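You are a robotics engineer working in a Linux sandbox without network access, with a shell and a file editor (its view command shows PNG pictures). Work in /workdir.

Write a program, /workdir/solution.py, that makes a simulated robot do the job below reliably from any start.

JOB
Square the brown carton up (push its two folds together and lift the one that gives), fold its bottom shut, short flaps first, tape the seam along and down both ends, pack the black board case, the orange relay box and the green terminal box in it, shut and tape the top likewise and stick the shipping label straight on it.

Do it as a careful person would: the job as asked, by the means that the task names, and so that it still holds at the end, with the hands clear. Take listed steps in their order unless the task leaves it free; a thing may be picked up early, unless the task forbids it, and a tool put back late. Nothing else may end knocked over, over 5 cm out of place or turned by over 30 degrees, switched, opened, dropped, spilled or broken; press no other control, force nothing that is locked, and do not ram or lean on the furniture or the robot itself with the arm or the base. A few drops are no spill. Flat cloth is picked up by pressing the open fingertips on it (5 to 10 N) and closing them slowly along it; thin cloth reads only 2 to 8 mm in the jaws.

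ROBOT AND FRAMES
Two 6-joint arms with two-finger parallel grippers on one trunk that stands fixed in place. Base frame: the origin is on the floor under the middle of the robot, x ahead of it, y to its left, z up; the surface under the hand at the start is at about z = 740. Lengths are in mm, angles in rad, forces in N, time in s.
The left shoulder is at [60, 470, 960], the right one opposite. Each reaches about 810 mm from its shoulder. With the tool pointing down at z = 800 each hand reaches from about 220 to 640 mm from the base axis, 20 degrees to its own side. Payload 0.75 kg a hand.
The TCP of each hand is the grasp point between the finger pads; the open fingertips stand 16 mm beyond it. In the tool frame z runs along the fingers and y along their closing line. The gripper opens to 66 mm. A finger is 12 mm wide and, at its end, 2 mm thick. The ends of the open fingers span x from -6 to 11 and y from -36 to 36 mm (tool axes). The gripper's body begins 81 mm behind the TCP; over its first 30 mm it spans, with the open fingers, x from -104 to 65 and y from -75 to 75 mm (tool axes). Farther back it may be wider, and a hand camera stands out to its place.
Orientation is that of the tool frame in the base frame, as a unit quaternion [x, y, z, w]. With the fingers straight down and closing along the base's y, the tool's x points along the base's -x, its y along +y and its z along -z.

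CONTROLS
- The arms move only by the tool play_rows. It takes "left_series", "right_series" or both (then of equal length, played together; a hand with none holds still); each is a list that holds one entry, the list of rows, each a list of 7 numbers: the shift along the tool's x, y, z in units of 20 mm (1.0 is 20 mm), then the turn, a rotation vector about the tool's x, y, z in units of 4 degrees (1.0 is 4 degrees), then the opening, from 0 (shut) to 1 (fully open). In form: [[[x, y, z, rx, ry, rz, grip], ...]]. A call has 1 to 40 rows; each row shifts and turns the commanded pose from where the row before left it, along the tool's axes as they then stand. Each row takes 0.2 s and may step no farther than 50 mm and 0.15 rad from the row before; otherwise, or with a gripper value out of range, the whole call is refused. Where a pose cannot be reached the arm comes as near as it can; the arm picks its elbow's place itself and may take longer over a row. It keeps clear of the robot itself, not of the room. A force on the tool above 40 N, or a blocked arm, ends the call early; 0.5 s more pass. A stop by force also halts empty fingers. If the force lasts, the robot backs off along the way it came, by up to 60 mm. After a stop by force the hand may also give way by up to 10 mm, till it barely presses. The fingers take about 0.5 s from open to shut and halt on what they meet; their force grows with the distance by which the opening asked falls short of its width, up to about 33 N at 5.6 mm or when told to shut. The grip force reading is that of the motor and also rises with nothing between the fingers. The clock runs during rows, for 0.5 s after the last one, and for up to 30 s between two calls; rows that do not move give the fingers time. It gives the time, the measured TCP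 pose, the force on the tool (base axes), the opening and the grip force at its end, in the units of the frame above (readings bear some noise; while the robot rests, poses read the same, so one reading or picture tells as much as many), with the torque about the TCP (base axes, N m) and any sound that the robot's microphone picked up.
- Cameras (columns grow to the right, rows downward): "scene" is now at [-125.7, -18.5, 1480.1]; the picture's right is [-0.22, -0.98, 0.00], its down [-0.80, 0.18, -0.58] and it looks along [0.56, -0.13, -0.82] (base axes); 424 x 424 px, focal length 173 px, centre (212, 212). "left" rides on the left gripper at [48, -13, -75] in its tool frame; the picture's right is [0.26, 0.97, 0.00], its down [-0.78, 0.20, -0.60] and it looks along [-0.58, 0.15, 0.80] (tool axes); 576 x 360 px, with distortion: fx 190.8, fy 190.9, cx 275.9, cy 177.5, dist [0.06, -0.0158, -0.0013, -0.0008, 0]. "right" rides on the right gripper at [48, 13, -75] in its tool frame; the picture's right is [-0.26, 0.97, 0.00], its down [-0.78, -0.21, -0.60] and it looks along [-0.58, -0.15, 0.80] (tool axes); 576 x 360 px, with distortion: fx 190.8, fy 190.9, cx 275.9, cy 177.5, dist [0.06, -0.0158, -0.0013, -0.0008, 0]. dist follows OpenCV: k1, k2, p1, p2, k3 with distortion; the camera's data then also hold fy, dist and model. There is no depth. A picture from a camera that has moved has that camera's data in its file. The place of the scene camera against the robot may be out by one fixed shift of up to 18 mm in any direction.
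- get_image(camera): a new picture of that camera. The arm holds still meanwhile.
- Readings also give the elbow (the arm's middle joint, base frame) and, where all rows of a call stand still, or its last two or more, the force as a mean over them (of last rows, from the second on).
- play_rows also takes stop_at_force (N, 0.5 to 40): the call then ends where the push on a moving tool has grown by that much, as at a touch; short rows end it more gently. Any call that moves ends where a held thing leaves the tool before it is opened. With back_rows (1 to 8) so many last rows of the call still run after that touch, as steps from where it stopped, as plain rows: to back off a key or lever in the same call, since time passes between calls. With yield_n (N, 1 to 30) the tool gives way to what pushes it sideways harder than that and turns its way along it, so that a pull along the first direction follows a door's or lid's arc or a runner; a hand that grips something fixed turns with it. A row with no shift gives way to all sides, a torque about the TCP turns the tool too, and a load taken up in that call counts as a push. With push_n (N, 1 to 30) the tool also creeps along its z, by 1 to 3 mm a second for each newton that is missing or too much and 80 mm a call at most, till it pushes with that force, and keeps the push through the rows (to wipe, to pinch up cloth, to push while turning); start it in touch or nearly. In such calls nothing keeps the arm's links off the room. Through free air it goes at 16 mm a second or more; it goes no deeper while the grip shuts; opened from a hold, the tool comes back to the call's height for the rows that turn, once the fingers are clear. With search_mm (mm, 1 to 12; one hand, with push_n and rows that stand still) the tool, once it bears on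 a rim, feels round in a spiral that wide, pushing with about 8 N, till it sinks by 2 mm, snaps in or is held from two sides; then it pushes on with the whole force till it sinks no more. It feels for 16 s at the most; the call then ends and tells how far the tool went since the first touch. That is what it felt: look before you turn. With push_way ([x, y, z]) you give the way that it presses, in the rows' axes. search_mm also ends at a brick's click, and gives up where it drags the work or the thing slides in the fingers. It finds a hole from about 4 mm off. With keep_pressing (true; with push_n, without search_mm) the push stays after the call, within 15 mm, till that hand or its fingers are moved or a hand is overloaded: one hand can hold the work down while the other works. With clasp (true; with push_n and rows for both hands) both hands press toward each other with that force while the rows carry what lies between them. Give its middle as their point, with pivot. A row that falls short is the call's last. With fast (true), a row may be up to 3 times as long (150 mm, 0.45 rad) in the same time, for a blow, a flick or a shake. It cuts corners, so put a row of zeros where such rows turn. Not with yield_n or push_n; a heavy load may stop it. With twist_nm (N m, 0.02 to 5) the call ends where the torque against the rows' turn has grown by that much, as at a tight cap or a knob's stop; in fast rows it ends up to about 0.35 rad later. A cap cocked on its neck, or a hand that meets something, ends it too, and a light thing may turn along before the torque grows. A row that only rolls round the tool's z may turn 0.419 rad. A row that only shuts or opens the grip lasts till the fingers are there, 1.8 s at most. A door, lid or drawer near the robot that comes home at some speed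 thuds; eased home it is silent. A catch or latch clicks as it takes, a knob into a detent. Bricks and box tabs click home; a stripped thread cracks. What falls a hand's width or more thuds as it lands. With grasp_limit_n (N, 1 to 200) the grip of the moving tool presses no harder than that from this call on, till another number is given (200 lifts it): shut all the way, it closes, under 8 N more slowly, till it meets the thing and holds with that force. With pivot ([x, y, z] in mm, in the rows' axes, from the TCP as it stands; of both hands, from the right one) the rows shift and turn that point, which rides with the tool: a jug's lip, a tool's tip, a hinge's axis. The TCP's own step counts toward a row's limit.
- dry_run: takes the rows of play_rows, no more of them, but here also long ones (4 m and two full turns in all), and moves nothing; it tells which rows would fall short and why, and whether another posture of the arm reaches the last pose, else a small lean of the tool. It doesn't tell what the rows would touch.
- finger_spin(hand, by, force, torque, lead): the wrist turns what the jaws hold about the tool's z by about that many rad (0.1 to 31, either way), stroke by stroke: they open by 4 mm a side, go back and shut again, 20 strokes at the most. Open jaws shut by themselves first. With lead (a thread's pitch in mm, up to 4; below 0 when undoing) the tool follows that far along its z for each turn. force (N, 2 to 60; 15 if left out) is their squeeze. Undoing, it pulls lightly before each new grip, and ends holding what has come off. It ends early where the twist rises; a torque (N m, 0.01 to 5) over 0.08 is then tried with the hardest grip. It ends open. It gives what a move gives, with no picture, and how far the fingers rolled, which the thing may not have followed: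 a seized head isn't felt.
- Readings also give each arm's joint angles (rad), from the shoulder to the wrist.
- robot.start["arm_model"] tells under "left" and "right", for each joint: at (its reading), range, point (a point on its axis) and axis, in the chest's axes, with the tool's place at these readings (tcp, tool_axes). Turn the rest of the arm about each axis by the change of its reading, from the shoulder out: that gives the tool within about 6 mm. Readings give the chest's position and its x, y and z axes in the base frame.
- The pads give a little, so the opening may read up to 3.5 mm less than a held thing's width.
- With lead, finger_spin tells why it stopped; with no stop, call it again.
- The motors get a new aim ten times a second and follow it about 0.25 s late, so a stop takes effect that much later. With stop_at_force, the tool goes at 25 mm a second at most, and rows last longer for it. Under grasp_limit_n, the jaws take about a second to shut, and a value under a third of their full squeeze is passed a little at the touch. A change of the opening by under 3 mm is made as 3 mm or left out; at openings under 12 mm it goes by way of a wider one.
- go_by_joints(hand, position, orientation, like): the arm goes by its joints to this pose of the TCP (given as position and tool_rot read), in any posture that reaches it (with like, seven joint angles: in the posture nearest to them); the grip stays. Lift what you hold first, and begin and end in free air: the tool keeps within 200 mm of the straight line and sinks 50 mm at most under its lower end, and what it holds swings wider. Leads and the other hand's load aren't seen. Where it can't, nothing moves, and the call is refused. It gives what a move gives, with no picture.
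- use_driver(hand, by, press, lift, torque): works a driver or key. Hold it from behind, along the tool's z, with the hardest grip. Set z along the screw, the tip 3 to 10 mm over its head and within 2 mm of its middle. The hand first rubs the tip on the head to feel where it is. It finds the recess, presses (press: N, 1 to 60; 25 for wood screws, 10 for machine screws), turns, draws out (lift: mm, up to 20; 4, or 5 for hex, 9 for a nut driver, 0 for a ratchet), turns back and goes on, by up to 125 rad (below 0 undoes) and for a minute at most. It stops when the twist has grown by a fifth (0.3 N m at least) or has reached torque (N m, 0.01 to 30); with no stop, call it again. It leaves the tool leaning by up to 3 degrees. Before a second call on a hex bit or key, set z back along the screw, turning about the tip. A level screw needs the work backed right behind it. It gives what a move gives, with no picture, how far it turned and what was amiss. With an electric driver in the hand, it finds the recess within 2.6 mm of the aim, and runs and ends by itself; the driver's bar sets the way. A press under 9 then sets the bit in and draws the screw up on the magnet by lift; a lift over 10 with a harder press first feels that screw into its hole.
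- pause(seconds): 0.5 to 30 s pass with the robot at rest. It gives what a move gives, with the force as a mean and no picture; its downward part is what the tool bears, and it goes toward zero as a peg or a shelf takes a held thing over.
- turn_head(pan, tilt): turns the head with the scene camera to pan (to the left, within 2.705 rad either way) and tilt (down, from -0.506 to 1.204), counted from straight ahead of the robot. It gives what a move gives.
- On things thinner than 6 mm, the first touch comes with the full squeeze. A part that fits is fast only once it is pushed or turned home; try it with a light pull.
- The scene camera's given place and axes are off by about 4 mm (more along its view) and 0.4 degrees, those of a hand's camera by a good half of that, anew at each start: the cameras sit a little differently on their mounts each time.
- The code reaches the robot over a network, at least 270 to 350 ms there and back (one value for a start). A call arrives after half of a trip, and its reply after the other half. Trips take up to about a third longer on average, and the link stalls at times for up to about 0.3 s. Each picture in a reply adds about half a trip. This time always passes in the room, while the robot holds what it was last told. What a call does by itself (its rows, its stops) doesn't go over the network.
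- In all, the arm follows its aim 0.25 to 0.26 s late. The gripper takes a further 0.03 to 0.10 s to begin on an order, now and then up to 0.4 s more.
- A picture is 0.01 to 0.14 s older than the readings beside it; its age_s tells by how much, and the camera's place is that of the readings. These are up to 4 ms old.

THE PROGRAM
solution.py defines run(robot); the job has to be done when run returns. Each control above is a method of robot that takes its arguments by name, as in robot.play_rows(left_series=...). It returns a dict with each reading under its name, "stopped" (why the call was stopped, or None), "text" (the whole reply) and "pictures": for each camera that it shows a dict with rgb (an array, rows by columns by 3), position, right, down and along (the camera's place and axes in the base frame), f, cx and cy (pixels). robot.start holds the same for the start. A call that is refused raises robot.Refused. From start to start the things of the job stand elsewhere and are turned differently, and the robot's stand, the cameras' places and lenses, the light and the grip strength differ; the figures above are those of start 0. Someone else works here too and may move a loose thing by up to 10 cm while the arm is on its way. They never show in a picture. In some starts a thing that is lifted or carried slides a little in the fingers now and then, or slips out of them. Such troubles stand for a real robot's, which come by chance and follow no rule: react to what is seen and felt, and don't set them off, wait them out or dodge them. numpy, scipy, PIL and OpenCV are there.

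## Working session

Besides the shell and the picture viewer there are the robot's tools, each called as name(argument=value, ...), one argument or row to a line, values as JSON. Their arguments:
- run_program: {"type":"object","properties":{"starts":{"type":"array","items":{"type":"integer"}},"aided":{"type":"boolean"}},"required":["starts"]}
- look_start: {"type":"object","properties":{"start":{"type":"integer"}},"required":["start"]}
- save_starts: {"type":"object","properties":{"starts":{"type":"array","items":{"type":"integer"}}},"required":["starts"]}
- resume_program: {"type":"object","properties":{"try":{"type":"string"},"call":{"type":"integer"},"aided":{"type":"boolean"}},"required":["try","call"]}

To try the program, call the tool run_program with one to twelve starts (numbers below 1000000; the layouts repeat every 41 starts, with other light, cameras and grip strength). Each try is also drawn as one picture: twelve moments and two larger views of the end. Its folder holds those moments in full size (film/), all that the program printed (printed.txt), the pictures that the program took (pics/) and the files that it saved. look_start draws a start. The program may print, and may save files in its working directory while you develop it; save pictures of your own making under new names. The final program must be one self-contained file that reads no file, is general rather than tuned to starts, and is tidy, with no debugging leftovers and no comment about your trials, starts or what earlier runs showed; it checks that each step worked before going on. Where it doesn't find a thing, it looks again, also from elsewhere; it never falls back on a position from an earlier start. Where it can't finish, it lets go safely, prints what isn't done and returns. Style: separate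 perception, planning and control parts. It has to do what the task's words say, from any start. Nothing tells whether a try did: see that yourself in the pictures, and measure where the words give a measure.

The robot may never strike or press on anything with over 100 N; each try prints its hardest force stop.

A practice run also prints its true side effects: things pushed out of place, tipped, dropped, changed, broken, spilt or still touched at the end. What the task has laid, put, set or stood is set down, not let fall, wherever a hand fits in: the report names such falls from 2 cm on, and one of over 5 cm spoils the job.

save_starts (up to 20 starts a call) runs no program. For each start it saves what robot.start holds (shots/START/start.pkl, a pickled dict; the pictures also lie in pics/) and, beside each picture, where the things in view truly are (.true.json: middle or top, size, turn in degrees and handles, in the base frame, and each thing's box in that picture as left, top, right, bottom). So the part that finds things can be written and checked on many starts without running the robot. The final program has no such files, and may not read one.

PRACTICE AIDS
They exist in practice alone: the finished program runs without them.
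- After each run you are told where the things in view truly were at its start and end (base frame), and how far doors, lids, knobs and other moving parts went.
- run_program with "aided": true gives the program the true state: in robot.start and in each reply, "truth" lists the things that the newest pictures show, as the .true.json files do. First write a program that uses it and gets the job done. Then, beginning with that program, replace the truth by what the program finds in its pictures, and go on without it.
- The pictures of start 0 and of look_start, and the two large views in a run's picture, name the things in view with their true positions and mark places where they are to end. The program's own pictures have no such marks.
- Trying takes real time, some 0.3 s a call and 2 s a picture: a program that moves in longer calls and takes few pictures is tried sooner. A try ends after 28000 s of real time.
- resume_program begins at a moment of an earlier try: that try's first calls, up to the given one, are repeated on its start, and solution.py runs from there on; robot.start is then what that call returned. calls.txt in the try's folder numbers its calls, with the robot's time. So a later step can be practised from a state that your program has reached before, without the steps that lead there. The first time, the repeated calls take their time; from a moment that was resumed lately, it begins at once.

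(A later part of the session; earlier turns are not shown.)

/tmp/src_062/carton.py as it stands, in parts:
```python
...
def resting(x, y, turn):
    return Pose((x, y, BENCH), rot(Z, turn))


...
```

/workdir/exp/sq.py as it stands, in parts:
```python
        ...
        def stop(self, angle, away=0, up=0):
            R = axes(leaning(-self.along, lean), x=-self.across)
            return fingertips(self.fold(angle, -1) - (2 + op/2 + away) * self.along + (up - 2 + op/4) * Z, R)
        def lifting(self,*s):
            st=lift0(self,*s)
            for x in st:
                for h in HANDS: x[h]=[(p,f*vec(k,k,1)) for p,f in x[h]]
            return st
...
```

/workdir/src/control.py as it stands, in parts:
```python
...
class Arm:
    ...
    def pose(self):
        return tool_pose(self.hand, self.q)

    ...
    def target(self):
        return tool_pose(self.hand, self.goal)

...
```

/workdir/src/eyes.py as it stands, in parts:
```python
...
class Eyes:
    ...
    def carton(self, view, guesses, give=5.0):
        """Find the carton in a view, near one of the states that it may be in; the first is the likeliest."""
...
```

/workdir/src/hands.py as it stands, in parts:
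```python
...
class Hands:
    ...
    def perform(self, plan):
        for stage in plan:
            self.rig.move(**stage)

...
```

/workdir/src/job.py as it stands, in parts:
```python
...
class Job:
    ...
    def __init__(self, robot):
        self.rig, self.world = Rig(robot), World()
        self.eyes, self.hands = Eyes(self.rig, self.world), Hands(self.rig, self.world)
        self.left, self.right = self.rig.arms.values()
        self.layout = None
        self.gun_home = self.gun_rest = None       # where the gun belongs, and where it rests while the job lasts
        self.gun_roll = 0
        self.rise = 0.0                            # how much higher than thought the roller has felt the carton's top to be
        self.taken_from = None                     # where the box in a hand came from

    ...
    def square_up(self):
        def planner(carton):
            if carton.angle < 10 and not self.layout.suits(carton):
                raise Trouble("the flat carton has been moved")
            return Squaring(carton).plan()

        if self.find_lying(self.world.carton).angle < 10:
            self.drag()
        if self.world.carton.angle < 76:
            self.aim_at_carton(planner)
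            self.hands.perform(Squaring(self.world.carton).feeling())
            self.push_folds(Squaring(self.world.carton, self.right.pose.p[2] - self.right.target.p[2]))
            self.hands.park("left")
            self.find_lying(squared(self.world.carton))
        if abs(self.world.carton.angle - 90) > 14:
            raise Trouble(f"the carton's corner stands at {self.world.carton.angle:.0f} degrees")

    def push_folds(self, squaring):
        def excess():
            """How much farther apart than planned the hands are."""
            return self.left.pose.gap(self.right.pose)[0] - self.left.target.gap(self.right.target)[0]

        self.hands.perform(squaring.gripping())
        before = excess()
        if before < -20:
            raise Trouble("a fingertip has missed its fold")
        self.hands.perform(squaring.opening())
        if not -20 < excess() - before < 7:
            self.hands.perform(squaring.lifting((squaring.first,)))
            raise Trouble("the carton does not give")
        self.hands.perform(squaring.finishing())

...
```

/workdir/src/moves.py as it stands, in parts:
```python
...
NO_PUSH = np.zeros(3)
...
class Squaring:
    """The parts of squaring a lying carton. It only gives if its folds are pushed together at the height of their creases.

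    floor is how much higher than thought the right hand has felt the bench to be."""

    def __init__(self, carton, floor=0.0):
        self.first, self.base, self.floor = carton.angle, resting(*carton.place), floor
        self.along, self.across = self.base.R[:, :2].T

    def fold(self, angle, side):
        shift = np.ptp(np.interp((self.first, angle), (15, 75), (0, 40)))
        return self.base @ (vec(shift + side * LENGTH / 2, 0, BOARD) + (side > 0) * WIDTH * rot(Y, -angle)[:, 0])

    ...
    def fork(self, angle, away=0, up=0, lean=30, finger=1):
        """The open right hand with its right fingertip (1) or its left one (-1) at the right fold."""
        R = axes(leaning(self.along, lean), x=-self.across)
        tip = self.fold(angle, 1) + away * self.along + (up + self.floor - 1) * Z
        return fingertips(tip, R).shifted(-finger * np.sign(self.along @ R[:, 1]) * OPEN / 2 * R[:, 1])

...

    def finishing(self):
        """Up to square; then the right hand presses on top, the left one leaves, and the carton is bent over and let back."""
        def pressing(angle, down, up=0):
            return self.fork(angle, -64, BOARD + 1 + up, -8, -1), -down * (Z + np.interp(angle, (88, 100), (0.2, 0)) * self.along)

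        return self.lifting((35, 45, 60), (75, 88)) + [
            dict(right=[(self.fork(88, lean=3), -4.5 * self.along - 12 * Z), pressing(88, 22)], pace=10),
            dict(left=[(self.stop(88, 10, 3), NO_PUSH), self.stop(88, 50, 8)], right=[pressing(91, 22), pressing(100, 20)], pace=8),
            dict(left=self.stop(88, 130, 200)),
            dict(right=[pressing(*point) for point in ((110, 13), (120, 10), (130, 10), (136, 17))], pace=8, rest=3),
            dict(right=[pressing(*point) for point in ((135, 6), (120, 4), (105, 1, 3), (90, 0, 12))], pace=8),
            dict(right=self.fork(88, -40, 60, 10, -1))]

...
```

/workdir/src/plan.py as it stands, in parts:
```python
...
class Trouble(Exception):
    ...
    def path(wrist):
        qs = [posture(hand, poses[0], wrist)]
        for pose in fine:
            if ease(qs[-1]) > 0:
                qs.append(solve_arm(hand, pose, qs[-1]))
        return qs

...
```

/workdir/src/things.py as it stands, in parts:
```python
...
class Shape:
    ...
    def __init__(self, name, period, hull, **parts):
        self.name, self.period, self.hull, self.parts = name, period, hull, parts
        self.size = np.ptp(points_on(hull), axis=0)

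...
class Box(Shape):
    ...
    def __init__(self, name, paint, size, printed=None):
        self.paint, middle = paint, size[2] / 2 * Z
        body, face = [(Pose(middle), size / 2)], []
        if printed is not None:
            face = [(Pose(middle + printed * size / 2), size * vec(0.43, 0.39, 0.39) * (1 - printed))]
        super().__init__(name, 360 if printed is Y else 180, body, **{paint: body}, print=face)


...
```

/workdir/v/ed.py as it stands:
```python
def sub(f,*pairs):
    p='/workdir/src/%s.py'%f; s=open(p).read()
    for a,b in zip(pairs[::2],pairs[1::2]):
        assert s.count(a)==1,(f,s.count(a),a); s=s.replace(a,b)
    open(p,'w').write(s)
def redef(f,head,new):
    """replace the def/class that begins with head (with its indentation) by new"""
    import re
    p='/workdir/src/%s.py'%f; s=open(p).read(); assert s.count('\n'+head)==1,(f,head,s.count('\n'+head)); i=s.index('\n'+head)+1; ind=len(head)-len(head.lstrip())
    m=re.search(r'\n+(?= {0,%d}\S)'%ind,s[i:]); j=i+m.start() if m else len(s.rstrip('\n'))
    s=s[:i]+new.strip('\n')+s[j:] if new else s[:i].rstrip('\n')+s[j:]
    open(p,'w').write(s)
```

run_program(
  starts=[5,8,9,2],
  aided=true,
)

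```text
start 5: the program crashed; ended at 367 s after 173 calls; force stops 1, the hardest at 40 N; side effects: sp carton is still touched; sp carton right is still touched; sp carton back is still touched; picture: runs/069_start5/film.png
truly, at the start (base frame, mm): black board case middle [373.0, 312.0, 753.0], turned -4.0 degrees; brown carton inside top [438.0, -21.0, 818.0], turned -126.0 degrees; orange relay box middle [340.0, 151.0, 757.0], turned 79.0 degrees; green terminal box middle [436.0, 206.0, 755.0], turned 1.0 degrees; shipping label middle [594.0, 204.0, 815.0], turned -94.0 degrees; brown carton back bottom flap middle [314.0, -117.0, 751.0], turned to 0.0 degrees (shut 90.0, open 0.0); brown carton back wall middle [384.0, -168.0, 751.0], turned to 178.0 degrees (shut 90.0, open 0.0); brown carton front bottom flap middle [402.0, 4.0, 742.0], turned to 0.0 degrees (shut 90.0, open 0.0); brown carton left bottom flap middle [425.0, 31.0, 748.0], turned to 0.0 degrees (shut 90.0, open 0.0); brown carton left wall middle [492.0, -18.0, 748.0], turned to 2.0 degrees (shut 90.0, open 0.0); brown carton back top flap middle [454.0, -218.0, 751.0], turned to 0.0 degrees (shut 90.0, open 0.0); brown carton front top flap middle [542.0, -97.0, 742.0], turned to 0.0 degrees (shut 90.0, open 0.0); brown carton left top flap middle [559.0, -66.0, 748.0], turned to 0.0 degrees (shut 90.0, open 0.0); label feeder middle [620.0, 202.0, 777.0], turned -94.0 degrees; blue tape gun middle [453.0, -396.0, 769.0], turned 11.0 degrees
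truly, at the end (base frame, mm): brown carton middle [408.0, -85.0, 787.0], turned -66.0 degrees; black board case middle [373.0, 312.0, 753.0], turned -4.0 degrees; brown carton inside top [366.0, -99.0, 862.0], turned -66.0 degrees; orange relay box middle [340.0, 175.0, 757.0], turned 1.0 degrees; green terminal box middle [436.0, 206.0, 755.0], turned 1.0 degrees; shipping label middle [594.0, 204.0, 815.0], turned -94.0 degrees; brown carton back wall middle [467.0, -222.0, 805.0], turned to 178.0 degrees (shut 90.0, open 0.0); brown carton left wall middle [393.0, -53.0, 791.0], turned to 2.0 degrees (shut 90.0, open 0.0); brown carton back top flap middle [546.0, -188.0, 806.0], turned to 0.2 degrees (shut 90.0, open 0.0); brown carton back bottom flap middle [388.0, -257.0, 803.0], turned to 0.0 degrees (shut 90.0, open 0.0); brown carton left top flap middle [469.0, -20.0, 792.0], turned to 0.1 degrees (shut 90.0, open 0.0); brown carton left bottom flap middle [318.0, -86.0, 789.0], turned to -0.1 degrees (shut 90.0, open 0.0); brown carton front bottom flap middle [329.0, -120.0, 785.0], turned to 0.4 degrees (shut 90.0, open 0.0); carton leaflet middle [776.0, -162.0, 873.0], turned -85.0 degrees; label feeder middle [620.0, 202.0, 777.0], turned -94.0 degrees; blue tape gun middle [470.0, -609.0, 769.0], turned -8.0 degrees
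truly, parts that move: brown carton back bottom flap turns from 90 (shut) to 0 (open) degrees: 0 at the start, 0 to 0 on the way, 0 at the end; brown carton back wall turns from 90 (shut) to 0 (open) degrees: 178 at the start, 165.4 to 178 on the way, 178 at the end; brown carton front bottom flap turns from 90 (shut) to 0 (open) degrees: 0 at the start, 0 to 0.4 on the way, 0.4 at the end; brown carton left bottom flap turns from 90 (shut) to 0 (open) degrees: 0 at the start, -0.1 to 0 on the way, -0.1 at the end; brown carton left wall turns from 90 (shut) to 0 (open) degrees: 2 at the start, 2 to 14.6 on the way, 2 at the end; brown carton back top flap turns from 90 (shut) to 0 (open) degrees: 0 at the start, 0 to 0.3 on the way, 0.2 at the end; brown carton front top flap turns from 90 (shut) to 0 (open) degrees: 0 at the start, 0 to 0.2 on the way, -0 at the end; brown carton left top flap turns from 90 (shut) to 0 (open) degrees: 0 at the start, 0 to 0.3 on the way, 0.1 at the end
f})
    ~~~~~~~~~^^^^^^^^^^^^^^^^^^^^^^^^^^^^^^^^^^^^^^^^^^^^^^^^^^^^^^^^^^^^^^^^
  File "solution.py", line 1821, in play
    self.call("play_rows", **{hand + "_series": [series[first:first + 40]] for hand, series in rows.items()})
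    ~~~~~~~~~^^^^^^^^^^^^^^^^^^^^^^^^^^^^^^^^^^^^^^^^^^^^^^^^^^^^^^^^^^^^^^^^^^^^^^^^^^^^^^^^^^^^^^^^^^^^^^^^
  File "solution.py", line 2629, in call
    try: return call0(name,**kw)
                ~~~~~^^^^^^^^^^^
  File "solution.py", line 1798, in call
    raise Trouble(f"a move ended early: {reply.get('stopped') or 'it was out of reach'}")
<run_path>.Trouble: a move ended early: stopped in row 3 (right hand): the arm was blocked; the commanded pose is now the measured one

During handling of the above exception, another exception occurred:

Traceback (most recent call last):
  File "solution.py", line 2745, in run
    def run(robot): dev_run(robot,stop=None)
                    ~~~~~~~^^^^^^^^^^^^^^^^^
  File "solution.py", line 2703, in dev_run
    try: globals().get('experiment',Job.run)(job)
         ~~~~~~~~~~~~~~~~~~~~~~~~~~~~~~~~~~~^^^^^
  File "solution.py", line 2742, in experiment
    for h in HANDS: job.hands.back_off(h)
                    ~~~~~~~~~~~~~~~~~~^^^
  File "solution.py", line 2041, in back_off
    self.rig.move(**{hand: [(way[0], NO_PUSH), way[1]]}, pace=10)
    ~~~~~~~~~~~~~^^^^^^^^^^^^^^^^^^^^^^^^^^^^^^^^^^^^^^^^^^^^^^^^
  File "solution.py", line 1844, in move
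    self.play({hand: path[1:] for hand, path in paths.items()}, rest)
    ~~~~~~~~~^^^^^^^^^^^^^^^^^^^^^^^^^^^^^^^^^^^^^^^^^^^^^^^^^^^^^^^^
  File "solution.py", line 1821, in play
    self.call("play_rows", **{hand + "_series": [series[first:first + 40]] for hand, series in rows.items()})
    ~~~~~~~~~^^^^^^^^^^^^^^^^^^^^^^^^^^^^^^^^^^^^^^^^^^^^^^^^^^^^^^^^^^^^^^^^^^^^^^^^^^^^^^^^^^^^^^^^^^^^^^^^
  File "solution.py", line 2629, in call
    try: return call0(name,**kw)
                ~~~~~^^^^^^^^^^^
  File "solution.py", line 1798, in call
    raise Trouble(f"a move ended early: {reply.get('stopped') or 'it was out of reach'}")
<run_path>.Trouble: a move ended early: stopped in row 8 (left hand): the force on the tool passed its limit at 40 N (the readings are from after the stop); the commanded pose is now the measured one

start 8: the program crashed; ended at 488 s after 256 calls; force stops 0; side effects: sp carton right is still touched; picture: runs/069_start8/film.png
truly, at the start (base frame, mm): brown carton middle [466.0, -261.0, 742.0], turned -83.0 degrees; black board case middle [417.0, 14.0, 753.0], turned -42.0 degrees; brown carton inside top [424.0, -265.0, 818.0], turned -83.0 degrees; orange relay box middle [564.0, 131.0, 757.0], turned 112.0 degrees; green terminal box middle [342.0, -122.0, 755.0], turned -112.0 degrees; shipping label middle [577.0, 1.0, 815.0], turned -87.0 degrees; brown carton back bottom flap middle [398.0, -419.0, 751.0], turned to 0.0 degrees (shut 90.0, open 0.0); brown carton front bottom flap middle [380.0, -270.0, 742.0], turned to 0.0 degrees (shut 90.0, open 0.0); brown carton left bottom flap middle [380.0, -235.0, 748.0], turned to 0.0 degrees (shut 90.0, open 0.0); brown carton back wall middle [483.0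, -409.0, 751.0], turned to 178.0 degrees (shut 90.0, open 0.0); brown carton left wall middle [462.0, -226.0, 748.0], turned to 2.0 degrees (shut 90.0, open 0.0); brown carton back top flap middle [569.0, -400.0, 751.0], turned to 0.0 degrees (shut 90.0, open 0.0); brown carton front top flap middle [552.0, -251.0, 742.0], turned to 0.0 degrees (shut 90.0, open 0.0); brown carton left top flap middle [544.0, -216.0, 748.0], turned to 0.0 degrees (shut 90.0, open 0.0); blue tape gun middle [541.0, -595.0, 769.0], turned -17.0 degrees; label feeder middle [603.0, 3.0, 777.0], turned -87.0 degrees
truly, at the end (base frame, mm): brown carton middle [513.0, -342.0, 767.0], turned -68.0 degrees; black board case middle [440.0, 27.0, 753.0], turned -60.0 degrees; brown carton inside top [467.0, -342.0, 841.0], turned -68.0 degrees; orange relay box middle [564.0, 131.0, 757.0], turned 112.0 degrees; green terminal box middle [339.0, 108.0, 755.0], turned 0.0 degrees; shipping label middle [577.0, 1.0, 815.0], turned -87.0 degrees; brown carton back wall middle [567.0, -476.0, 809.0], turned to 178.0 degrees (shut 90.0, open 0.0); brown carton back top flap middle [647.0, -443.0, 809.0], turned to 0.0 degrees (shut 90.0, open 0.0); brown carton back bottom flap middle [487.0, -508.0, 809.0], turned to 0.0 degrees (shut 90.0, open 0.0); blue tape gun middle [468.0, -639.0, 769.0], turned -8.0 degrees; brown carton front top flap middle [593.0, -310.0, 767.0], turned to 0.1 degrees (shut 90.0, open 0.0); brown carton front bottom flap middle [433.0, -374.0, 767.0], turned to 1.3 degrees (shut 90.0, open 0.0); brown carton left wall middle [499.0, -309.0, 765.0], turned to 2.0 degrees (shut 90.0, open 0.0); label feeder middle [603.0, 3.0, 777.0], turned -87.0 degrees; brown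 carton left bottom flap middle [423.0, -340.0, 766.0], turned to -1.3 degrees (shut 90.0, open 0.0); brown carton left top flap middle [576.0, -278.0, 765.0], turned to 0.0 degrees (shut 90.0, open 0.0)
truly, parts that move: brown carton back bottom flap turns from 90 (shut) to 0 (open) degrees: 0 at the start, 0 to 0 on the way, 0 at the end; brown carton front bottom flap turns from 90 (shut) to 0 (open) degrees: 0 at the start, -0.1 to 2.8 on the way, 1.3 at the end; brown carton left bottom flap turns from 90 (shut) to 0 (open) degrees: 0 at the start, -2.4 to 0.5 on the way, -1.3 at the end; brown carton back wall turns from 90 (shut) to 0 (open) degrees: 178 at the start, 178 to 178 on the way, 178 at the end; brown carton left wall turns from 90 (shut) to 0 (open) degrees: 2 at the start, 2 to 2 on the way, 2 at the end; brown carton back top flap turns from 90 (shut) to 0 (open) degrees: 0 at the start, 0 to 0 on the way, 0 at the end; brown carton front top flap turns from 90 (shut) to 0 (open) degrees: 0 at the start, 0 to 0.1 on the way, 0.1 at the end; brown carton left top flap turns from 90 (shut) to 0 (open) degrees: 0 at the start, 0 to 0 on the way, 0 at the end
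Traceback (most recent call last):
  File "solution.py", line 2739, in experiment
    try: trial(*t)
         ~~~~~^^^^
  File "solution.py", line 2727, in trial
    job.hands.perform(fe[1:]); fl=job.right.pose.p[2]-job.right.target.p[2]
    ~~~~~~~~~~~~~~~~~^^^^^^^^
  File "solution.py", line 2019, in perform
    self.rig.move(**stage)
    ~~~~~~~~~~~~~^^^^^^^^^
  File "solution.py", line 1844, in move
    self.play({hand: path[1:] for hand, path in paths.items()}, rest)
    ~~~~~~~~~^^^^^^^^^^^^^^^^^^^^^^^^^^^^^^^^^^^^^^^^^^^^^^^^^^^^^^^^
  File "solution.py", line 1821, in play
    self.call("play_rows", **{hand + "_series": [series[first:first + 40]] for hand, series in rows.items()})
    ~~~~~~~~~^^^^^^^^^^^^^^^^^^^^^^^^^^^^^^^^^^^^^^^^^^^^^^^^^^^^^^^^^^^^^^^^^^^^^^^^^^^^^^^^^^^^^^^^^^^^^^^^
  File "solution.py", line 2629, in call
    try: return call0(name,**kw)
                ~~~~~^^^^^^^^^^^
  File "solution.py", line 1798, in call
    raise Trouble(f"a move ended early: {reply.get('stopped') or 'it was out of reach'}")
<run_path>.Trouble: a move ended early: stopped in row 6 (right hand): the arm was blocked; the commanded pose is now the measured one

During handling of the above exception, another exception occurred:

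Traceback (most recent call last):
  File "solution.py", line 2745, in run
    def run(robot): dev_run(robot,stop=None)
                    ~~~~~~~^^^^^^^^^^^^^^^^^
  File "solution.py", line 2703, in dev_run
    try: globals().get('experiment',Job.run)(job)
         ~~~~~~~~~~~~~~~~~~~~~~~~~~~~~~~~~~~^^^^^
  File "solution.py", line 2743, in experiment
    job.find_lying(job.world.carton); job.aim_at_carton(lambda c:Squaring(c).plan())
                                      ~~~~~~~~~~~~~~~~~^^^^^^^^^^^^^^^^^^^^^^^^^^^^^
  File "solution.py", line 2175, in aim_at_carton
    return self.aim(lambda: planner(self.world.carton), self.find_carton)
           ~~~~~~~~^^^^^^^^^^^^^^^^^^^^^^^^^^^^^^^^^^^^^^^^^^^^^^^^^^^^^^
  File "solution.py", line 2164, in aim
    self.hands.approach(plan)
    ~~~~~~~~~~~~~~~~~~~^^^^^^
  File "solution.py", line 2011, in approach
    raise Trouble(f"the {hand} arm cannot reach all the way")
<run_path>.Trouble: the left arm cannot reach all the way

start 9: the program crashed; ended at 495 s after 236 calls; force stops 0; side effects: none; picture: runs/069_start9/film.png
truly, at the start (base frame, mm): brown carton middle [359.0, -137.0, 742.0], turned -66.0 degrees; black board case middle [517.0, 227.0, 753.0], turned 15.0 degrees; brown carton inside top [321.0, -154.0, 818.0], turned -66.0 degrees; orange relay box middle [289.0, 56.0, 757.0], turned 89.0 degrees; green terminal box middle [387.0, 39.0, 755.0], turned -170.0 degrees; shipping label middle [489.0, 95.0, 815.0], turned -103.0 degrees; brown carton left bottom flap middle [270.0, -138.0, 748.0], turned to 0.0 degrees (shut 90.0, open 0.0); brown carton left wall middle [345.0, -105.0, 748.0], turned to 2.0 degrees (shut 90.0, open 0.0); brown carton front bottom flap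 middle [280.0, -172.0, 742.0], turned to 0.0 degrees (shut 90.0, open 0.0); label feeder middle [515.0, 90.0, 777.0], turned -103.0 degrees; brown carton left top flap middle [421.0, -72.0, 748.0], turned to 0.0 degrees (shut 90.0, open 0.0); brown carton back bottom flap middle [340.0, -309.0, 751.0], turned to 0.0 degrees (shut 90.0, open 0.0); brown carton back wall middle [419.0, -275.0, 751.0], turned to 178.0 degrees (shut 90.0, open 0.0); brown carton front top flap middle [439.0, -103.0, 742.0], turned to 0.0 degrees (shut 90.0, open 0.0); brown carton back top flap middle [498.0, -240.0, 751.0], turned to 0.0 degrees (shut 90.0, open 0.0)
truly, at the end (base frame, mm): brown carton middle [381.0, -164.0, 742.0], turned -63.0 degrees; black board case middle [517.0, 227.0, 753.0], turned 15.0 degrees; brown carton inside top [344.0, -183.0, 818.0], turned -63.0 degrees; orange relay box middle [340.0, 130.0, 757.0], turned 149.0 degrees; green terminal box middle [402.0, 193.0, 755.0], turned -150.0 degrees; shipping label middle [489.0, 95.0, 815.0], turned -103.0 degrees; brown carton left wall middle [365.0, -133.0, 748.0], turned to 2.0 degrees (shut 90.0, open 0.0); brown carton right wall middle [466.0, -329.0, 744.0], turned to 2.0 degrees (shut 90.0, open 0.0); brown carton left top flap middle [439.0, -95.0, 748.0], turned to 0.0 degrees (shut 90.0, open 0.0); brown carton left bottom flap middle [292.0, -170.0, 748.0], turned to 0.1 degrees (shut 90.0, open 0.0); brown carton right top flap middle [539.0, -291.0, 745.0], turned to 0.3 degrees (shut 90.0, open 0.0); brown carton back wall middle [450.0, -297.0, 751.0], turned to 178.0 degrees (shut 90.0, open 0.0); brown carton right bottom flap middle [393.0, -366.0, 744.0], turned to 0.1 degrees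 (shut 90.0, open 0.0); brown carton back top flap middle [527.0, -258.0, 751.0], turned to 0.0 degrees (shut 90.0, open 0.0); brown carton front bottom flap middle [305.0, -203.0, 742.0], turned to 0.1 degrees (shut 90.0, open 0.0); brown carton back bottom flap middle [373.0, -337.0, 751.0], turned to 0.0 degrees (shut 90.0, open 0.0)
truly, parts that move: brown carton left bottom flap turns from 90 (shut) to 0 (open) degrees: 0 at the start, 0 to 0.1 on the way, 0.1 at the end; brown carton left wall turns from 90 (shut) to 0 (open) degrees: 2 at the start, 2 to 14.9 on the way, 2 at the end; brown carton front bottom flap turns from 90 (shut) to 0 (open) degrees: 0 at the start, 0 to 0.2 on the way, 0.1 at the end; brown carton left top flap turns from 90 (shut) to 0 (open) degrees: 0 at the start, 0 to 0 on the way, 0 at the end; brown carton back bottom flap turns from 90 (shut) to 0 (open) degrees: 0 at the start, 0 to 0 on the way, 0 at the end; brown carton back wall turns from 90 (shut) to 0 (open) degrees: 178 at the start, 165.1 to 178 on the way, 178 at the end; brown carton front top flap turns from 90 (shut) to 0 (open) degrees: 0 at the start, 0 to 0.5 on the way, 0.5 at the end; brown carton back top flap turns from 90 (shut) to 0 (open) degrees: 0 at the start, 0 to 0 on the way, 0 at the end
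Traceback (most recent call last):
  File "solution.py", line 2739, in experiment
    try: trial(*t)
         ~~~~~^^^^
  File "solution.py", line 2730, in trial
    job.hands.perform(g[2:]); z1=job.right.pose.p[2]-job.right.target.p[2]; b=ex(); a0=ang()
    ~~~~~~~~~~~~~~~~~^^^^^^^
  File "solution.py", line 2019, in perform
    self.rig.move(**stage)
    ~~~~~~~~~~~~~^^^^^^^^^
  File "solution.py", line 1844, in move
    self.play({hand: path[1:] for hand, path in paths.items()}, rest)
    ~~~~~~~~~^^^^^^^^^^^^^^^^^^^^^^^^^^^^^^^^^^^^^^^^^^^^^^^^^^^^^^^^
  File "solution.py", line 1821, in play
    self.call("play_rows", **{hand + "_series": [series[first:first + 40]] for hand, series in rows.items()})
    ~~~~~~~~~^^^^^^^^^^^^^^^^^^^^^^^^^^^^^^^^^^^^^^^^^^^^^^^^^^^^^^^^^^^^^^^^^^^^^^^^^^^^^^^^^^^^^^^^^^^^^^^^
  File "solution.py", line 2629, in call
    try: return call0(name,**kw)
                ~~~~~^^^^^^^^^^^
  File "solution.py", line 1798, in call
    raise Trouble(f"a move ended early: {reply.get('stopped') or 'it was out of reach'}")
<run_path>.Trouble: a move ended early: stopped in row 11 (right hand): the arm was blocked; the commanded pose is now the measured one

During handling of the above exception, another exception occurred:

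Traceback (most recent call last):
  File "solution.py", line 2745, in run
    def run(robot): dev_run(robot,stop=None)
                    ~~~~~~~^^^^^^^^^^^^^^^^^
  File "solution.py", line 2703, in dev_run
    try: globals().get('experiment',Job.run)(job)
         ~~~~~~~~~~~~~~~~~~~~~~~~~~~~~~~~~~~^^^^^
  File "solution.py", line 2743, in experiment
    job.find_lying(job.world.carton); job.aim_at_carton(lambda c:Squaring(c).plan())
                                      ~~~~~~~~~~~~~~~~~^^^^^^^^^^^^^^^^^^^^^^^^^^^^^
  File "solution.py", line 2175, in aim_at_carton
    return self.aim(lambda: planner(self.world.carton), self.find_carton)
           ~~~~~~~~^^^^^^^^^^^^^^^^^^^^^^^^^^^^^^^^^^^^^^^^^^^^^^^^^^^^^^
  File "solution.py", line 2164, in aim
    self.hands.approach(plan)
    ~~~~~~~~~~~~~~~~~~~^^^^^^
  File "solution.py", line 2011, in approach
    raise Trouble(f"the {hand} arm cannot reach all the way")
<run_path>.Trouble: the left arm cannot reach all the way

start 2: the program crashed; ended at 583 s after 311 calls; force stops 0; side effects: none; picture: runs/069_start2/film.png
truly, at the start (base frame, mm): brown carton middle [386.0, -93.0, 742.0], turned -72.0 degrees; black board case middle [463.0, 256.0, 753.0], turned 63.0 degrees; brown carton inside top [346.0, -106.0, 818.0], turned -72.0 degrees; orange relay box middle [345.0, 115.0, 757.0], turned -28.0 degrees; green terminal box middle [501.0, 108.0, 755.0], turned -76.0 degrees; shipping label middle [612.0, 158.0, 815.0], turned -76.0 degrees; brown carton left bottom flap middle [296.0, -86.0, 748.0], turned to 0.0 degrees (shut 90.0, open 0.0); brown carton front bottom flap middle [304.0, -120.0, 742.0], turned to 0.0 degrees (shut 90.0, open 0.0); brown carton left wall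 middle [375.0, -60.0, 748.0], turned to 2.0 degrees (shut 90.0, open 0.0); brown carton back bottom flap middle [351.0, -263.0, 751.0], turned to 0.0 degrees (shut 90.0, open 0.0); brown carton back wall middle [433.0, -236.0, 751.0], turned to 178.0 degrees (shut 90.0, open 0.0); brown carton left top flap middle [453.0, -34.0, 748.0], turned to 0.0 degrees (shut 90.0, open 0.0); brown carton front top flap middle [468.0, -66.0, 742.0], turned to 0.0 degrees (shut 90.0, open 0.0); brown carton back top flap middle [515.0, -208.0, 751.0], turned to 0.0 degrees (shut 90.0, open 0.0); label feeder middle [637.0, 164.0, 777.0], turned -76.0 degrees
truly, at the end (base frame, mm): brown carton middle [364.0, 40.0, 742.0], turned -74.0 degrees; black board case middle [463.0, 256.0, 753.0], turned 63.0 degrees; brown carton inside top [324.0, 28.0, 818.0], turned -74.0 degrees; orange relay box middle [369.0, 206.0, 757.0], turned -66.0 degrees; green terminal box middle [501.0, 108.0, 755.0], turned -76.0 degrees; shipping label middle [612.0, 158.0, 815.0], turned -76.0 degrees; brown carton right wall middle [416.0, -138.0, 744.0], turned to 2.0 degrees (shut 90.0, open 0.0); brown carton left wall middle [355.0, 73.0, 748.0], turned to 2.0 degrees (shut 90.0, open 0.0); brown carton back wall middle [406.0, -104.0, 751.0], turned to 178.0 degrees (shut 90.0, open 0.0); brown carton right top flap middle [495.0, -115.0, 745.0], turned to 0.2 degrees (shut 90.0, open 0.0); brown carton right bottom flap middle [337.0, -161.0, 745.0], turned to 0.3 degrees (shut 90.0, open 0.0); brown carton left top flap middle [434.0, 97.0, 748.0], turned to 0.1 degrees (shut 90.0, open 0.0); brown carton left bottom flap middle [275.0, 50.0, 748.0], turned to 0.1 degrees (shut 90.0,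 open 0.0); brown carton back top flap middle [489.0, -80.0, 751.0], turned to 0.1 degrees (shut 90.0, open 0.0); brown carton back bottom flap middle [323.0, -128.0, 751.0], turned to 0.1 degrees (shut 90.0, open 0.0); brown carton front bottom flap middle [281.0, 16.0, 742.0], turned to 0.2 degrees (shut 90.0, open 0.0)
truly, parts that move: brown carton left bottom flap turns from 90 (shut) to 0 (open) degrees: 0 at the start, 0 to 0.1 on the way, 0.1 at the end; brown carton front bottom flap turns from 90 (shut) to 0 (open) degrees: 0 at the start, 0 to 0.3 on the way, 0.2 at the end; brown carton left wall turns from 90 (shut) to 0 (open) degrees: 2 at the start, 2 to 15.3 on the way, 2 at the end; brown carton back bottom flap turns from 90 (shut) to 0 (open) degrees: 0 at the start, 0 to 0.1 on the way, 0.1 at the end; brown carton back wall turns from 90 (shut) to 0 (open) degrees: 178 at the start, 164.7 to 178 on the way, 178 at the end; brown carton left top flap turns from 90 (shut) to 0 (open) degrees: 0 at the start, 0 to 0.2 on the way, 0.1 at the end; brown carton front top flap turns from 90 (shut) to 0 (open) degrees: 0 at the start, 0 to 0.4 on the way, 0.3 at the end; brown carton back top flap turns from 90 (shut) to 0 (open) degrees: 0 at the start, 0 to 0.1 on the way, 0.1 at the end
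Traceback (most recent call last):
  File "solution.py", line 2739, in experiment
    try: trial(*t)
         ~~~~~^^^^
  File "solution.py", line 2730, in trial
    job.hands.perform(g[2:]); z1=job.right.pose.p[2]-job.right.target.p[2]; b=ex(); a0=ang()
    ~~~~~~~~~~~~~~~~~^^^^^^^
  File "solution.py", line 2019, in perform
    self.rig.move(**stage)
    ~~~~~~~~~~~~~^^^^^^^^^
  File "solution.py", line 1844, in move
    self.play({hand: path[1:] for hand, path in paths.items()}, rest)
    ~~~~~~~~~^^^^^^^^^^^^^^^^^^^^^^^^^^^^^^^^^^^^^^^^^^^^^^^^^^^^^^^^
  File "solution.py", line 1821, in play
    self.call("play_rows", **{hand + "_series": [series[first:first + 40]] for hand, series in rows.items()})
    ~~~~~~~~~^^^^^^^^^^^^^^^^^^^^^^^^^^^^^^^^^^^^^^^^^^^^^^^^^^^^^^^^^^^^^^^^^^^^^^^^^^^^^^^^^^^^^^^^^^^^^^^^
  File "solution.py", line 2629, in call
    try: return call0(name,**kw)
                ~~~~~^^^^^^^^^^^
  File "solution.py", line 1798, in call
    raise Trouble(f"a move ended early: {reply.get('stopped') or 'it was out of reach'}")
<run_path>.Trouble: a move ended early: stopped in row 11 (right hand): the arm was blocked; the commanded pose is now the measured one

During handling of the above exception, another exception occurred:

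Traceback (most recent call last):
  File "solution.py", line 2745, in run
    def run(robot): dev_run(robot,stop=None)
                    ~~~~~~~^^^^^^^^^^^^^^^^^
  File "solution.py", line 2703, in dev_run
    try: globals().get('experiment',Job.run)(job)
         ~~~~~~~~~~~~~~~~~~~~~~~~~~~~~~~~~~~^^^^^
  File "solution.py", line 2743, in experiment
    job.find_lying(job.world.carton); job.aim_at_carton(lambda c:Squaring(c).plan())
                                      ~~~~~~~~~~~~~~~~~^^^^^^^^^^^^^^^^^^^^^^^^^^^^^
  File "solution.py", line 2175, in aim_at_carton
    return self.aim(lambda: planner(self.world.carton), self.find_carton)
           ~~~~~~~~^^^^^^^^^^^^^^^^^^^^^^^^^^^^^^^^^^^^^^^^^^^^^^^^^^^^^^
  File "solution.py", line 2164, in aim
    self.hands.approach(plan)
    ~~~~~~~~~~~~~~~~~~~^^^^^^
  File "solution.py", line 2011, in approach
    raise Trouble(f"the {hand} arm cannot reach all the way")
<run_path>.Trouble: the right arm cannot reach all the way
```

```bash
cd /workdir; for s in 5 8 9 2; do echo == $s; grep "^T" runs/069_start$s/log.txt | cut -c1-130; done; ./lg 69_8 2>/dev/null | awk '/^T dz \+3.0 k 1.00/{f=1} f' | grep -v "auto pic" | head -24 | cut -c1-150
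```

```text
== 5
T dz +3.0 k 1.00 lean 38 op 0 floor -1.6 z0 -0.2 z1 +1.0 true +2.8 | 2.2 7.3 14.6 -> 2.0 ex -2.4 -0.2 0.9
T dz -4.5 k 1.00 lean 38 op 0 floor -1.7 z0 +0.9 z1 +1.5 true -3.6 | 2.0 2.0 2.0 -> 2.0 ex -4.1 0.9 -21.4
T (1.5, 1) a move ended early: stopped in row 3 (right hand): the arm was blocked; the commanded pose is now the measured one
Traceback (most recent call last):
== 8
T dz +3.0 k 1.00 lean 38 op 0 floor +0.4 z0 +1.4 z1 +4.5 true +4.4 | 2.0 2.0 2.0 -> 2.0 ex -61.2 -2.2 6.0
T dz -4.5 k 1.00 lean 38 op 0 floor -0.4 z0 -0.2 z1 -0.7 true -4.7 | 2.0 2.0 2.0 -> 2.0 ex -3.9 -4.1 -34.2
T dz +1.5 k 1.00 lean 38 op 0 floor +10.3 z0 +15.0 z1 +12.4 true +16.5 | 2.0 2.0 2.0 -> 2.0 ex -39.6 -12.6 -13.4
T (-3, 1) a move ended early: stopped in row 6 (right hand): the arm was blocked; the commanded pose is now the measured one
Traceback (most recent call last):
== 9
T dz +3.0 k 1.00 lean 38 op 0 floor -0.4 z0 -0.1 z1 +0.4 true +2.9 | 2.2 7.7 14.6 -> 2.0 ex -4.5 0.4 1.5
T dz -4.5 k 1.00 lean 38 op 0 floor -0.1 z0 +1.0 z1 +1.4 true -3.5 | 2.0 2.0 2.0 -> 2.0 ex -4.1 1.5 3.0
T dz +1.5 k 1.00 lean 38 op 0 floor -0.3 z0 -0.1 z1 +0.6 true +1.4 | 2.2 8.2 14.9 -> 2.0 ex -3.7 0.1 0.4
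T dz -3.0 k 1.00 lean 38 op 0 floor -0.6 z0 +0.4 z1 +1.2 true -2.6 | 2.0 2.0 2.0 -> 2.0 ex -4.2 1.2 3.3
T dz +0.0 k 1.00 lean 38 op 0 floor -0.8 z0 -0.8 z1 -0.1 true -0.8 | 2.0 2.0 2.0 -> 2.0 ex -3.4 0.7 3.3
T dz -1.5 k 1.00 lean 38 op 0 floor -0.7 z0 +0.3 z1 +0.9 true -1.2 | 2.0 2.0 2.0 -> 2.0 ex -3.0 0.5 3.0
T (3, 1.3) a move ended early: stopped in row 11 (right hand): the arm was blocked; the commanded pose is now the measured one
Traceback (most recent call last):
== 2
T dz +3.0 k 1.00 lean 38 op 0 floor -1.7 z0 +1.0 z1 +0.8 true +4.0 | 2.3 7.9 15.0 -> 2.0 ex -2.5 0.2 0.4
T dz -4.5 k 1.00 lean 38 op 0 floor -0.8 z0 +0.6 z1 +1.2 true -3.9 | 2.0 2.0 2.0 -> 2.0 ex -2.6 1.3 3.0
T dz +1.5 k 1.00 lean 38 op 0 floor -1.3 z0 +0.9 z1 +1.6 true +2.4 | 2.0 7.4 14.7 -> 2.0 ex -1.9 0.6 0.6
T dz -3.0 k 1.00 lean 38 op 0 floor -1.2 z0 +0.2 z1 +0.3 true -2.8 | 2.0 2.0 2.0 -> 2.0 ex -3.2 0.7 3.4
T dz +0.0 k 1.00 lean 38 op 0 floor -0.9 z0 +0.4 z1 +1.4 true +0.4 | 2.0 7.2 15.3 -> 2.0 ex -2.3 -0.4 -0.6
T dz -1.5 k 1.00 lean 38 op 0 floor -0.8 z0 -1.1 z1 -0.8 true -2.6 | 2.0 2.0 2.1 -> 2.0 ex -2.5 0.4 2.8
T (3, 1.3) a move ended early: stopped in row 11 (right hand): the arm was blocked; the commanded pose is now the measured one
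T (-4.5, 1.3) a move ended early: stopped in row 11 (right hand): the arm was blocked (hand on something outside); the commanded p
T (1.5, 1.3) a move ended early: stopped in row 11 (right hand): the arm was blocked; the commanded pose is now the measured one
T (-3, 1.3) a move ended early: stopped in row 11 (right hand): the arm was blocked; the commanded pose is now the measured one
T dz +0.0 k 1.30 lean 38 op 0 floor -1.4 z0 +0.5 z1 +1.0 true +0.5 | 2.0 2.0 2.0 -> 2.0 ex -89.9 -2.8 9.6
T (-1.5, 1.3) a move ended early: stopped in row 11 (right hand): the arm was blocked; the commanded pose is now the measured one
Traceback (most recent call last):
T dz +3.0 k 1.00 lean 38 op 0 floor +0.4 z0 +1.4 z1 +4.5 true +4.4 | 2.0 2.0 2.0 -> 2.0 ex -61.2 -2.2 6.0
#172 scene
*172 carton ly (416 -213 -70) a2 (0 -0 0 0) err(-2 0 -1 -0) a2 f0.97
#173 L(373 -86 765) e(1 2 -1)0 R(504 -448 784) e(-1 1 0)0
#174 L(371 -88 765) e(-1 1 -1)0 R(508 -449 784) e(3 0 0)0
#175 L(372 -91 768) e(0 -2 2)0 R(504 -449 784) e(-1 -0 0)1
#176 L(372 -89 768) e(0 -1 3)0
#177 L(370 -90 752) e(-2 0 -2)0 F(-6 10 10) R(502 -449 771) e(-3 -1 -0)0 F(-5 0 12)
#178 R(502 -446 773) e(-2 -2 -0)1
#179 R(505 -445 775) e(1 -0 2)1
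#180 R(504 -445 772) e(0 -0 -1)1
#181 R(503 -443 772) e(-0 1 -0)1
#182 L(374 -97 753) e(-1 1 -1)0 F(-8 12 5) R(499 -435 773) e(-1 2 -0)0
#183 L(373 -99 753) e(-3 -1 -1)0 F(-5 16 3) R(499 -433 772) e(-2 4 -1)1 F(4 -16 -4)
#184 L(373 -99 753) e(-2 -1 -1)0 F(-5 15 3) R(498 -427 788) e(-2 8 -1)1 F(12 -15 -5) |carton (416 -213 748) y-69 t3
#185 L(366 -105 756) e(-9 -7 2)1 F(-3 6 -1) R(490 -399 803) e(-9 33 -3)4 F(14 -4 -5) |carton (413 -216 763) y-67 t11
#189 L(367 -105 756) e(-9 -7 2)1 F(-7 14 3) R(491 -402 782) e(-9 35 9)6 F(-1 -12 20) |carton (413 -217 756) y-67 t7
#193 L(374 -99 752) e(-2 -1 -2)0 F(-1 2 3) R(494 -410 781) e(-7 26 8)5 |carton (420 -223 756) y-68 t7
#197 L(372 -90 768) e(-0 -1 2)1 R(500 -424 786) e(-5 25 7)4 |carton (431 -235 757) y-69 t8
T dz -4.5 k 1.00 lean 38 op 0 floor -0.4 z0 -0.2 z1 -0.7 true -4.7 | 2.0 2.0 2.0 -> 2.0 ex -3.9 -4.1 -34.2
#201 scene
*201 carton ly (433 -232 -67) a7 (0 -0 0 0) err(4 4 -19 2) a2 f0.79
#202 L(384 -109 766) e(-0 1 0)0 R(530 -444 789) e(-3 20 5)3 |carton (455 -258 758) y-68 t9
#206 R(531 -446 789) e(-1 19 5)3
```

```bash
cd /workdir && cat > /tmp/e.py <<'E'
import sys; sys.path.insert(0,'v')
from ed import *
sub('moves','''tip = self.fold(angle, 1) + away * self.along + (up + self.floor - 1) * Z''','''tip = self.fold(angle, 1) + away * self.along + (up + self.floor - 1) * Z''',
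'''    floor is how much higher than thought the right hand has felt the bench to be."""''','''    rise is how much higher than that the right hand has to go."""''',
'''    def __init__(self, carton, floor=0.0):
        self.first, self.base, self.floor = carton.angle, resting(*carton.place), floor''','''    def __init__(self, carton, rise=0.0):
        self.first, self.base, self.rise = carton.angle, resting(*carton.place), rise''',
'''(up + self.floor - 1) * Z''','''(up + self.rise - 1) * Z''',
'''    def finishing(self):''','''    def giving_up(self):
        return self.lifting((self.first,)) + [
            dict(left=(self.stop(self.first, 10), NO_PUSH), right=(self.fork(self.first, 13), NO_PUSH), pace=6)]

    def finishing(self):''')
sub('job','''            self.push_folds(Squaring(self.world.carton, self.right.pose.p[2] - self.right.target.p[2]))''',
'''            felt = self.right.pose.p[2] - self.right.target.p[2]
            self.push_folds(Squaring(self.world.carton, felt + self.fold_rise))''',
'''        if before < -20:
''','''        if before < -20:
            self.fold_rise = max(self.fold_rise - 1.5, -1)
''','''            self.hands.perform(squaring.lifting((squaring.first,)))
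''','''            self.fold_rise = min(self.fold_rise + 1.2, 4.5)
            self.hands.perform(squaring.giving_up())
''','''        self.rise = 0.0                            # how much higher than thought the roller''','''        self.fold_rise = 2.0                       # how far above the right fold's crease to aim; lower, the carton tilts as a whole
        self.rise = 0.0                            # how much higher than thought the roller''')
E
python3 /tmp/e.py; ./lg 68_6 143 186 2>/dev/null | grep -v "auto pic" | cut -c1-165 | head -30
```

```text
06:34:15
== 068_start6
#143 R(473 -178 1003) e(1 -3 2)1 g2.4 |carton (318 -192 882) y-66 t88
#144 R(474 -178 986) e(2 -2 3)1 g2.4 |carton (319 -193 864) y-66 t87
#145 scene
*145 carton bu (394 -167 -67) a86 (-5 -1 2 3) err(4 -1 -3 -1) a86 f0.90 f0.27
@4 fold its bottom shut (#145, 359 s, cpu 23)
#146 scene
*146 carton bu (394 -167 -67) a86 (-7 -1 3 3) err(5 -1 -3 -1) a86 f0.90
#147 scene
*147 carton bu (394 -167 -67) a86 (-7 -0 3 4) err(5 -1 -3 -1) a86 f0.90
#148 L(324 497 1271) e(-0 1 3)0
#149 L(403 9 972) e(0 0 -0)0
#150 R(473 -167 982) e(1 -3 -2)1 F(-14 -4 -3) g2.4 |carton (311 -185 871) y-66 t91
#151 L(428 -42 970) e(3 2 -2)0 F(-7 12 1) R(471 -166 981) e(-1 -1 -4)1 F(-4 -5 -0) g2.4 |carton (309 -184 865) y-65 t90 BB=-4 LB=23 Lw=84
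#152 L(439 -66 959) e(4 1 4)1 F(-8 13 6) R(475 -172 981) e(3 -8 -4)1 F(0 -4 -0) g2.4 |carton (308 -178 865) y-64 t90 FB=-4 LB=33 Lw=79
#153 L(442 -72 948) e(7 -4 27)4 F(5 -4 21) R(477 -173 980) e(5 -8 -5)1 F(-4 -2 -1) g2.6 FB=-8 LB=43
! at move:1849 < perform:2019 < run:2023 < shut:2367
! Trouble: the left hand is held up
#157 R(474 -167 982) e(2 -3 -3)1 |carton (311 -178 864) y-62 t90 Lw=77
#158 R(495 -208 1023) e(1 -2 2)1
#159 L(417 -28 959) e(-1 -1 -1)0 |carton (301 -141 864) y-59 t84 Lw=80
#160 R(323 -497 1266) e(-1 -0 -1)0
#161 L(324 497 1264) e(-0 1 -3)1 |carton (355 353 1134) y12 t77 BB=-8 FB=-3 LB=34 |green (425 58 755) y-64 t0
@4 fold its bottom shut (#161, 395 s, cpu 23)
#162 scene
*162 carton bu (394 -167 -67) a86 (-7 -0 3 4) err(39 -595 -283 -79) a81 NO f0.04 s0.09 f0.05
#163 scene
*163 carton bu (394 -167 -67) a86 (-7 -0 3 4) err(39 -595 -282 -79) a81 NO f0.04 s0.09 f0.04
#164 L(323 498 1265) e(-1 2 -3)1 |carton (354 337 1132) y13 t77
```

```bash
cd /workdir && ./lg 68_0 205 266 2>/dev/null | grep -v "auto pic" | grep -vE "^#[0-9]+ (scene|left|right)$" | cut -c1-150 | tail -42
```

```text
!#221 L(383 -114 931) e(-7 -6 0)1 F(-4 6 24) R(438 -185 1127) e(1 1 2)1 F(1 2 8) g21.8 FT=-4 heard: rip
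!#222 L(384 -114 931) e(-7 -6 0)1 F(-5 9 25) R(432 -165 1117) e(6 -5 -2)2 F(-2 -3 4) g21.8 heard: rip
!#223 L(384 -114 929) e(-7 -6 -1)1 F(-6 7 25) R(438 -187 1118) e(3 -4 0)2 F(4 6 5) g21.8 heard: rip
#224 L(384 -114 930) e(-6 -6 -1)1 F(-3 5 26) R(521 -372 1089) e(-33 70 87)29 F(-2 1 -1) g21.8
#225 L(384 -114 930) e(-6 -6 -1)1 F(-3 5 25) R(553 -443 1003) e(-1 -0 1)2 F(-6 0 -1) g21.8
*228 gun_grip (0 0 1)(-1 -1 -0) f0.72
*229 carton bu (415 -159 -65) a86 (90 90 90 90) err(-4 1 0 2) a88 f0.89
#230 L(384 -114 930) e(-6 -6 -1)1 F(-4 5 25) R(553 -442 999) e(-0 -1 0)2 F(5 -2 -4) g21.8
#231 R(554 -441 999) e(0 0 0)0 F(4 -0 -2) g21.8
!#232 L(384 -114 930) e(-7 -6 -1)1 F(-2 4 26) R(548 -428 997) e(0 -0 -1)3 F(7 -8 -2) g22.0 heard: rip
!#233 L(384 -114 930) e(-7 -6 -1)1 F(-4 4 25) R(548 -427 975) e(-0 0 -2)3 F(3 -8 2) g22.0 heard: rip
#234 L(384 -114 930) e(-7 -6 -1)1 F(-3 6 25) R(547 -427 961) e(-0 0 -2)3 F(4 -8 1) g22.0
#235 L(390 -111 930) e(0 -3 -0)1 F(-3 5 23) R(498 -319 1120) e(7 -14 -6)5 F(9 2 -6) g21.8 |carton (343 -190 864) y-67 t90 FT=-0
#236 L(391 -111 930) e(0 -4 -1)1 F(-2 6 22) R(491 -305 1121) e(-0 0 -4)2 F(7 1 -9) g21.8
*239 gun_grip (3 0 1)(-1 -2 -2) f0.64
*240 carton bu (415 -161 -67) a86 (90 90 90 90) err(-0 2 0 0) a88 f0.96
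#241 L(391 -111 930) e(0 -4 -1)1 F(-2 4 22) R(487 -308 1125) e(-0 1 -2)2 F(10 4 -6) g21.8
#242 R(486 -308 1128) e(-1 1 0)0 F(3 2 -12) g21.8
!#243 L(391 -111 930) e(0 -4 -1)1 F(-2 3 23) R(490 -315 1117) e(3 -6 2)2 F(1 -2 10) g21.6 heard: rip
!#244 L(391 -111 930) e(1 -4 -0)1 F(-4 7 20) R(488 -309 1105) e(-1 5 -4)2 F(1 0 5) g21.6 heard: rip
!#245 L(391 -111 930) e(1 -4 -0)1 F(-3 6 21) R(477 -284 1103) e(0 2 -3)3 F(2 -3 8) g21.6 heard: rip
!#246 L(391 -111 930) e(1 -3 -1)1 F(-2 4 21) R(466 -257 1105) e(2 -0 0)2 F(-1 -5 4) g21.8 heard: rip, rip
!#247 L(391 -111 930) e(1 -4 -0)1 F(-2 5 22) R(453 -227 1104) e(1 0 -1)2 F(-2 -7 5) g21.8 heard: rip
!#248 L(371 -61 985) e(-1 -2 1)0 heard: rip
*249 carton bu (414 -161 -67) a87 (90 90 90 90) err(0 2 0 0) a88 f0.97
#250 L(369 -59 984) e(-3 -1 0)1
#251 L(437 -61 959) e(-3 -1 0)0
#252 L(441 -60 957) e(1 -0 -1)0
#253 L(441 -60 931) e(1 -1 2)0
#254 L(441 -62 928) e(1 -2 -0)1 F(-12 10 22)
!#255 L(440 -63 928) e(-1 -3 -1)1 F(-3 2 22) R(443 -202 1106) e(4 -4 2)1 F(-1 -8 6) g21.6 heard: rip
#256 L(440 -64 929) e(-1 -4 -0)1 F(-7 7 23) R(434 -177 1109) e(8 -8 4)2 F(-0 -9 6) g21.6 |carton (339 -187 864) y-67 t89
!#257 L(438 -65 927) e(-3 -5 -2)1 F(-5 3 22) R(418 -143 1107) e(4 -3 -1)1 F(-0 -10 5) g21.6 |carton (286 -134 858) y-92 t88 heard: rip
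#258 L(438 -65 928) e(-2 -6 -1)1 F(-3 0 22) R(332 49 1102) e(34 -77 96)31 F(-2 -11 -2) g21.6
#259 L(437 -65 928) e(-3 -5 -1)1 F(-2 0 23) R(298 129 1024) e(-1 3 18)3 F(-1 -14 3) g21.6
*262 gun_grip (0 0 3)(1 7 -1) f0.84
*263 carton bu (361 -139 -93) a87 (90 90 90 90) err(-2 0 3 -2) a88 f0.09 s0.41 f0.94
! at move:1842 < perform:2019 < roll:2422 < make_stroke:2432 < lay_strips:2415 < tape:2394
! Trouble: the right arm cannot reach [ 384. 167. 1005.]
!#264 R(298 128 1102) e(-1 1 6)3 F(-0 6 -10) g21.6 heard: snap
#265 R(446 -519 1002) e(-76 74 87)41 F(-5 4 -1) g21.6
#266 R(522 -593 914) e(-1 -0 -0)2 F(-7 6 0) g21.6
```

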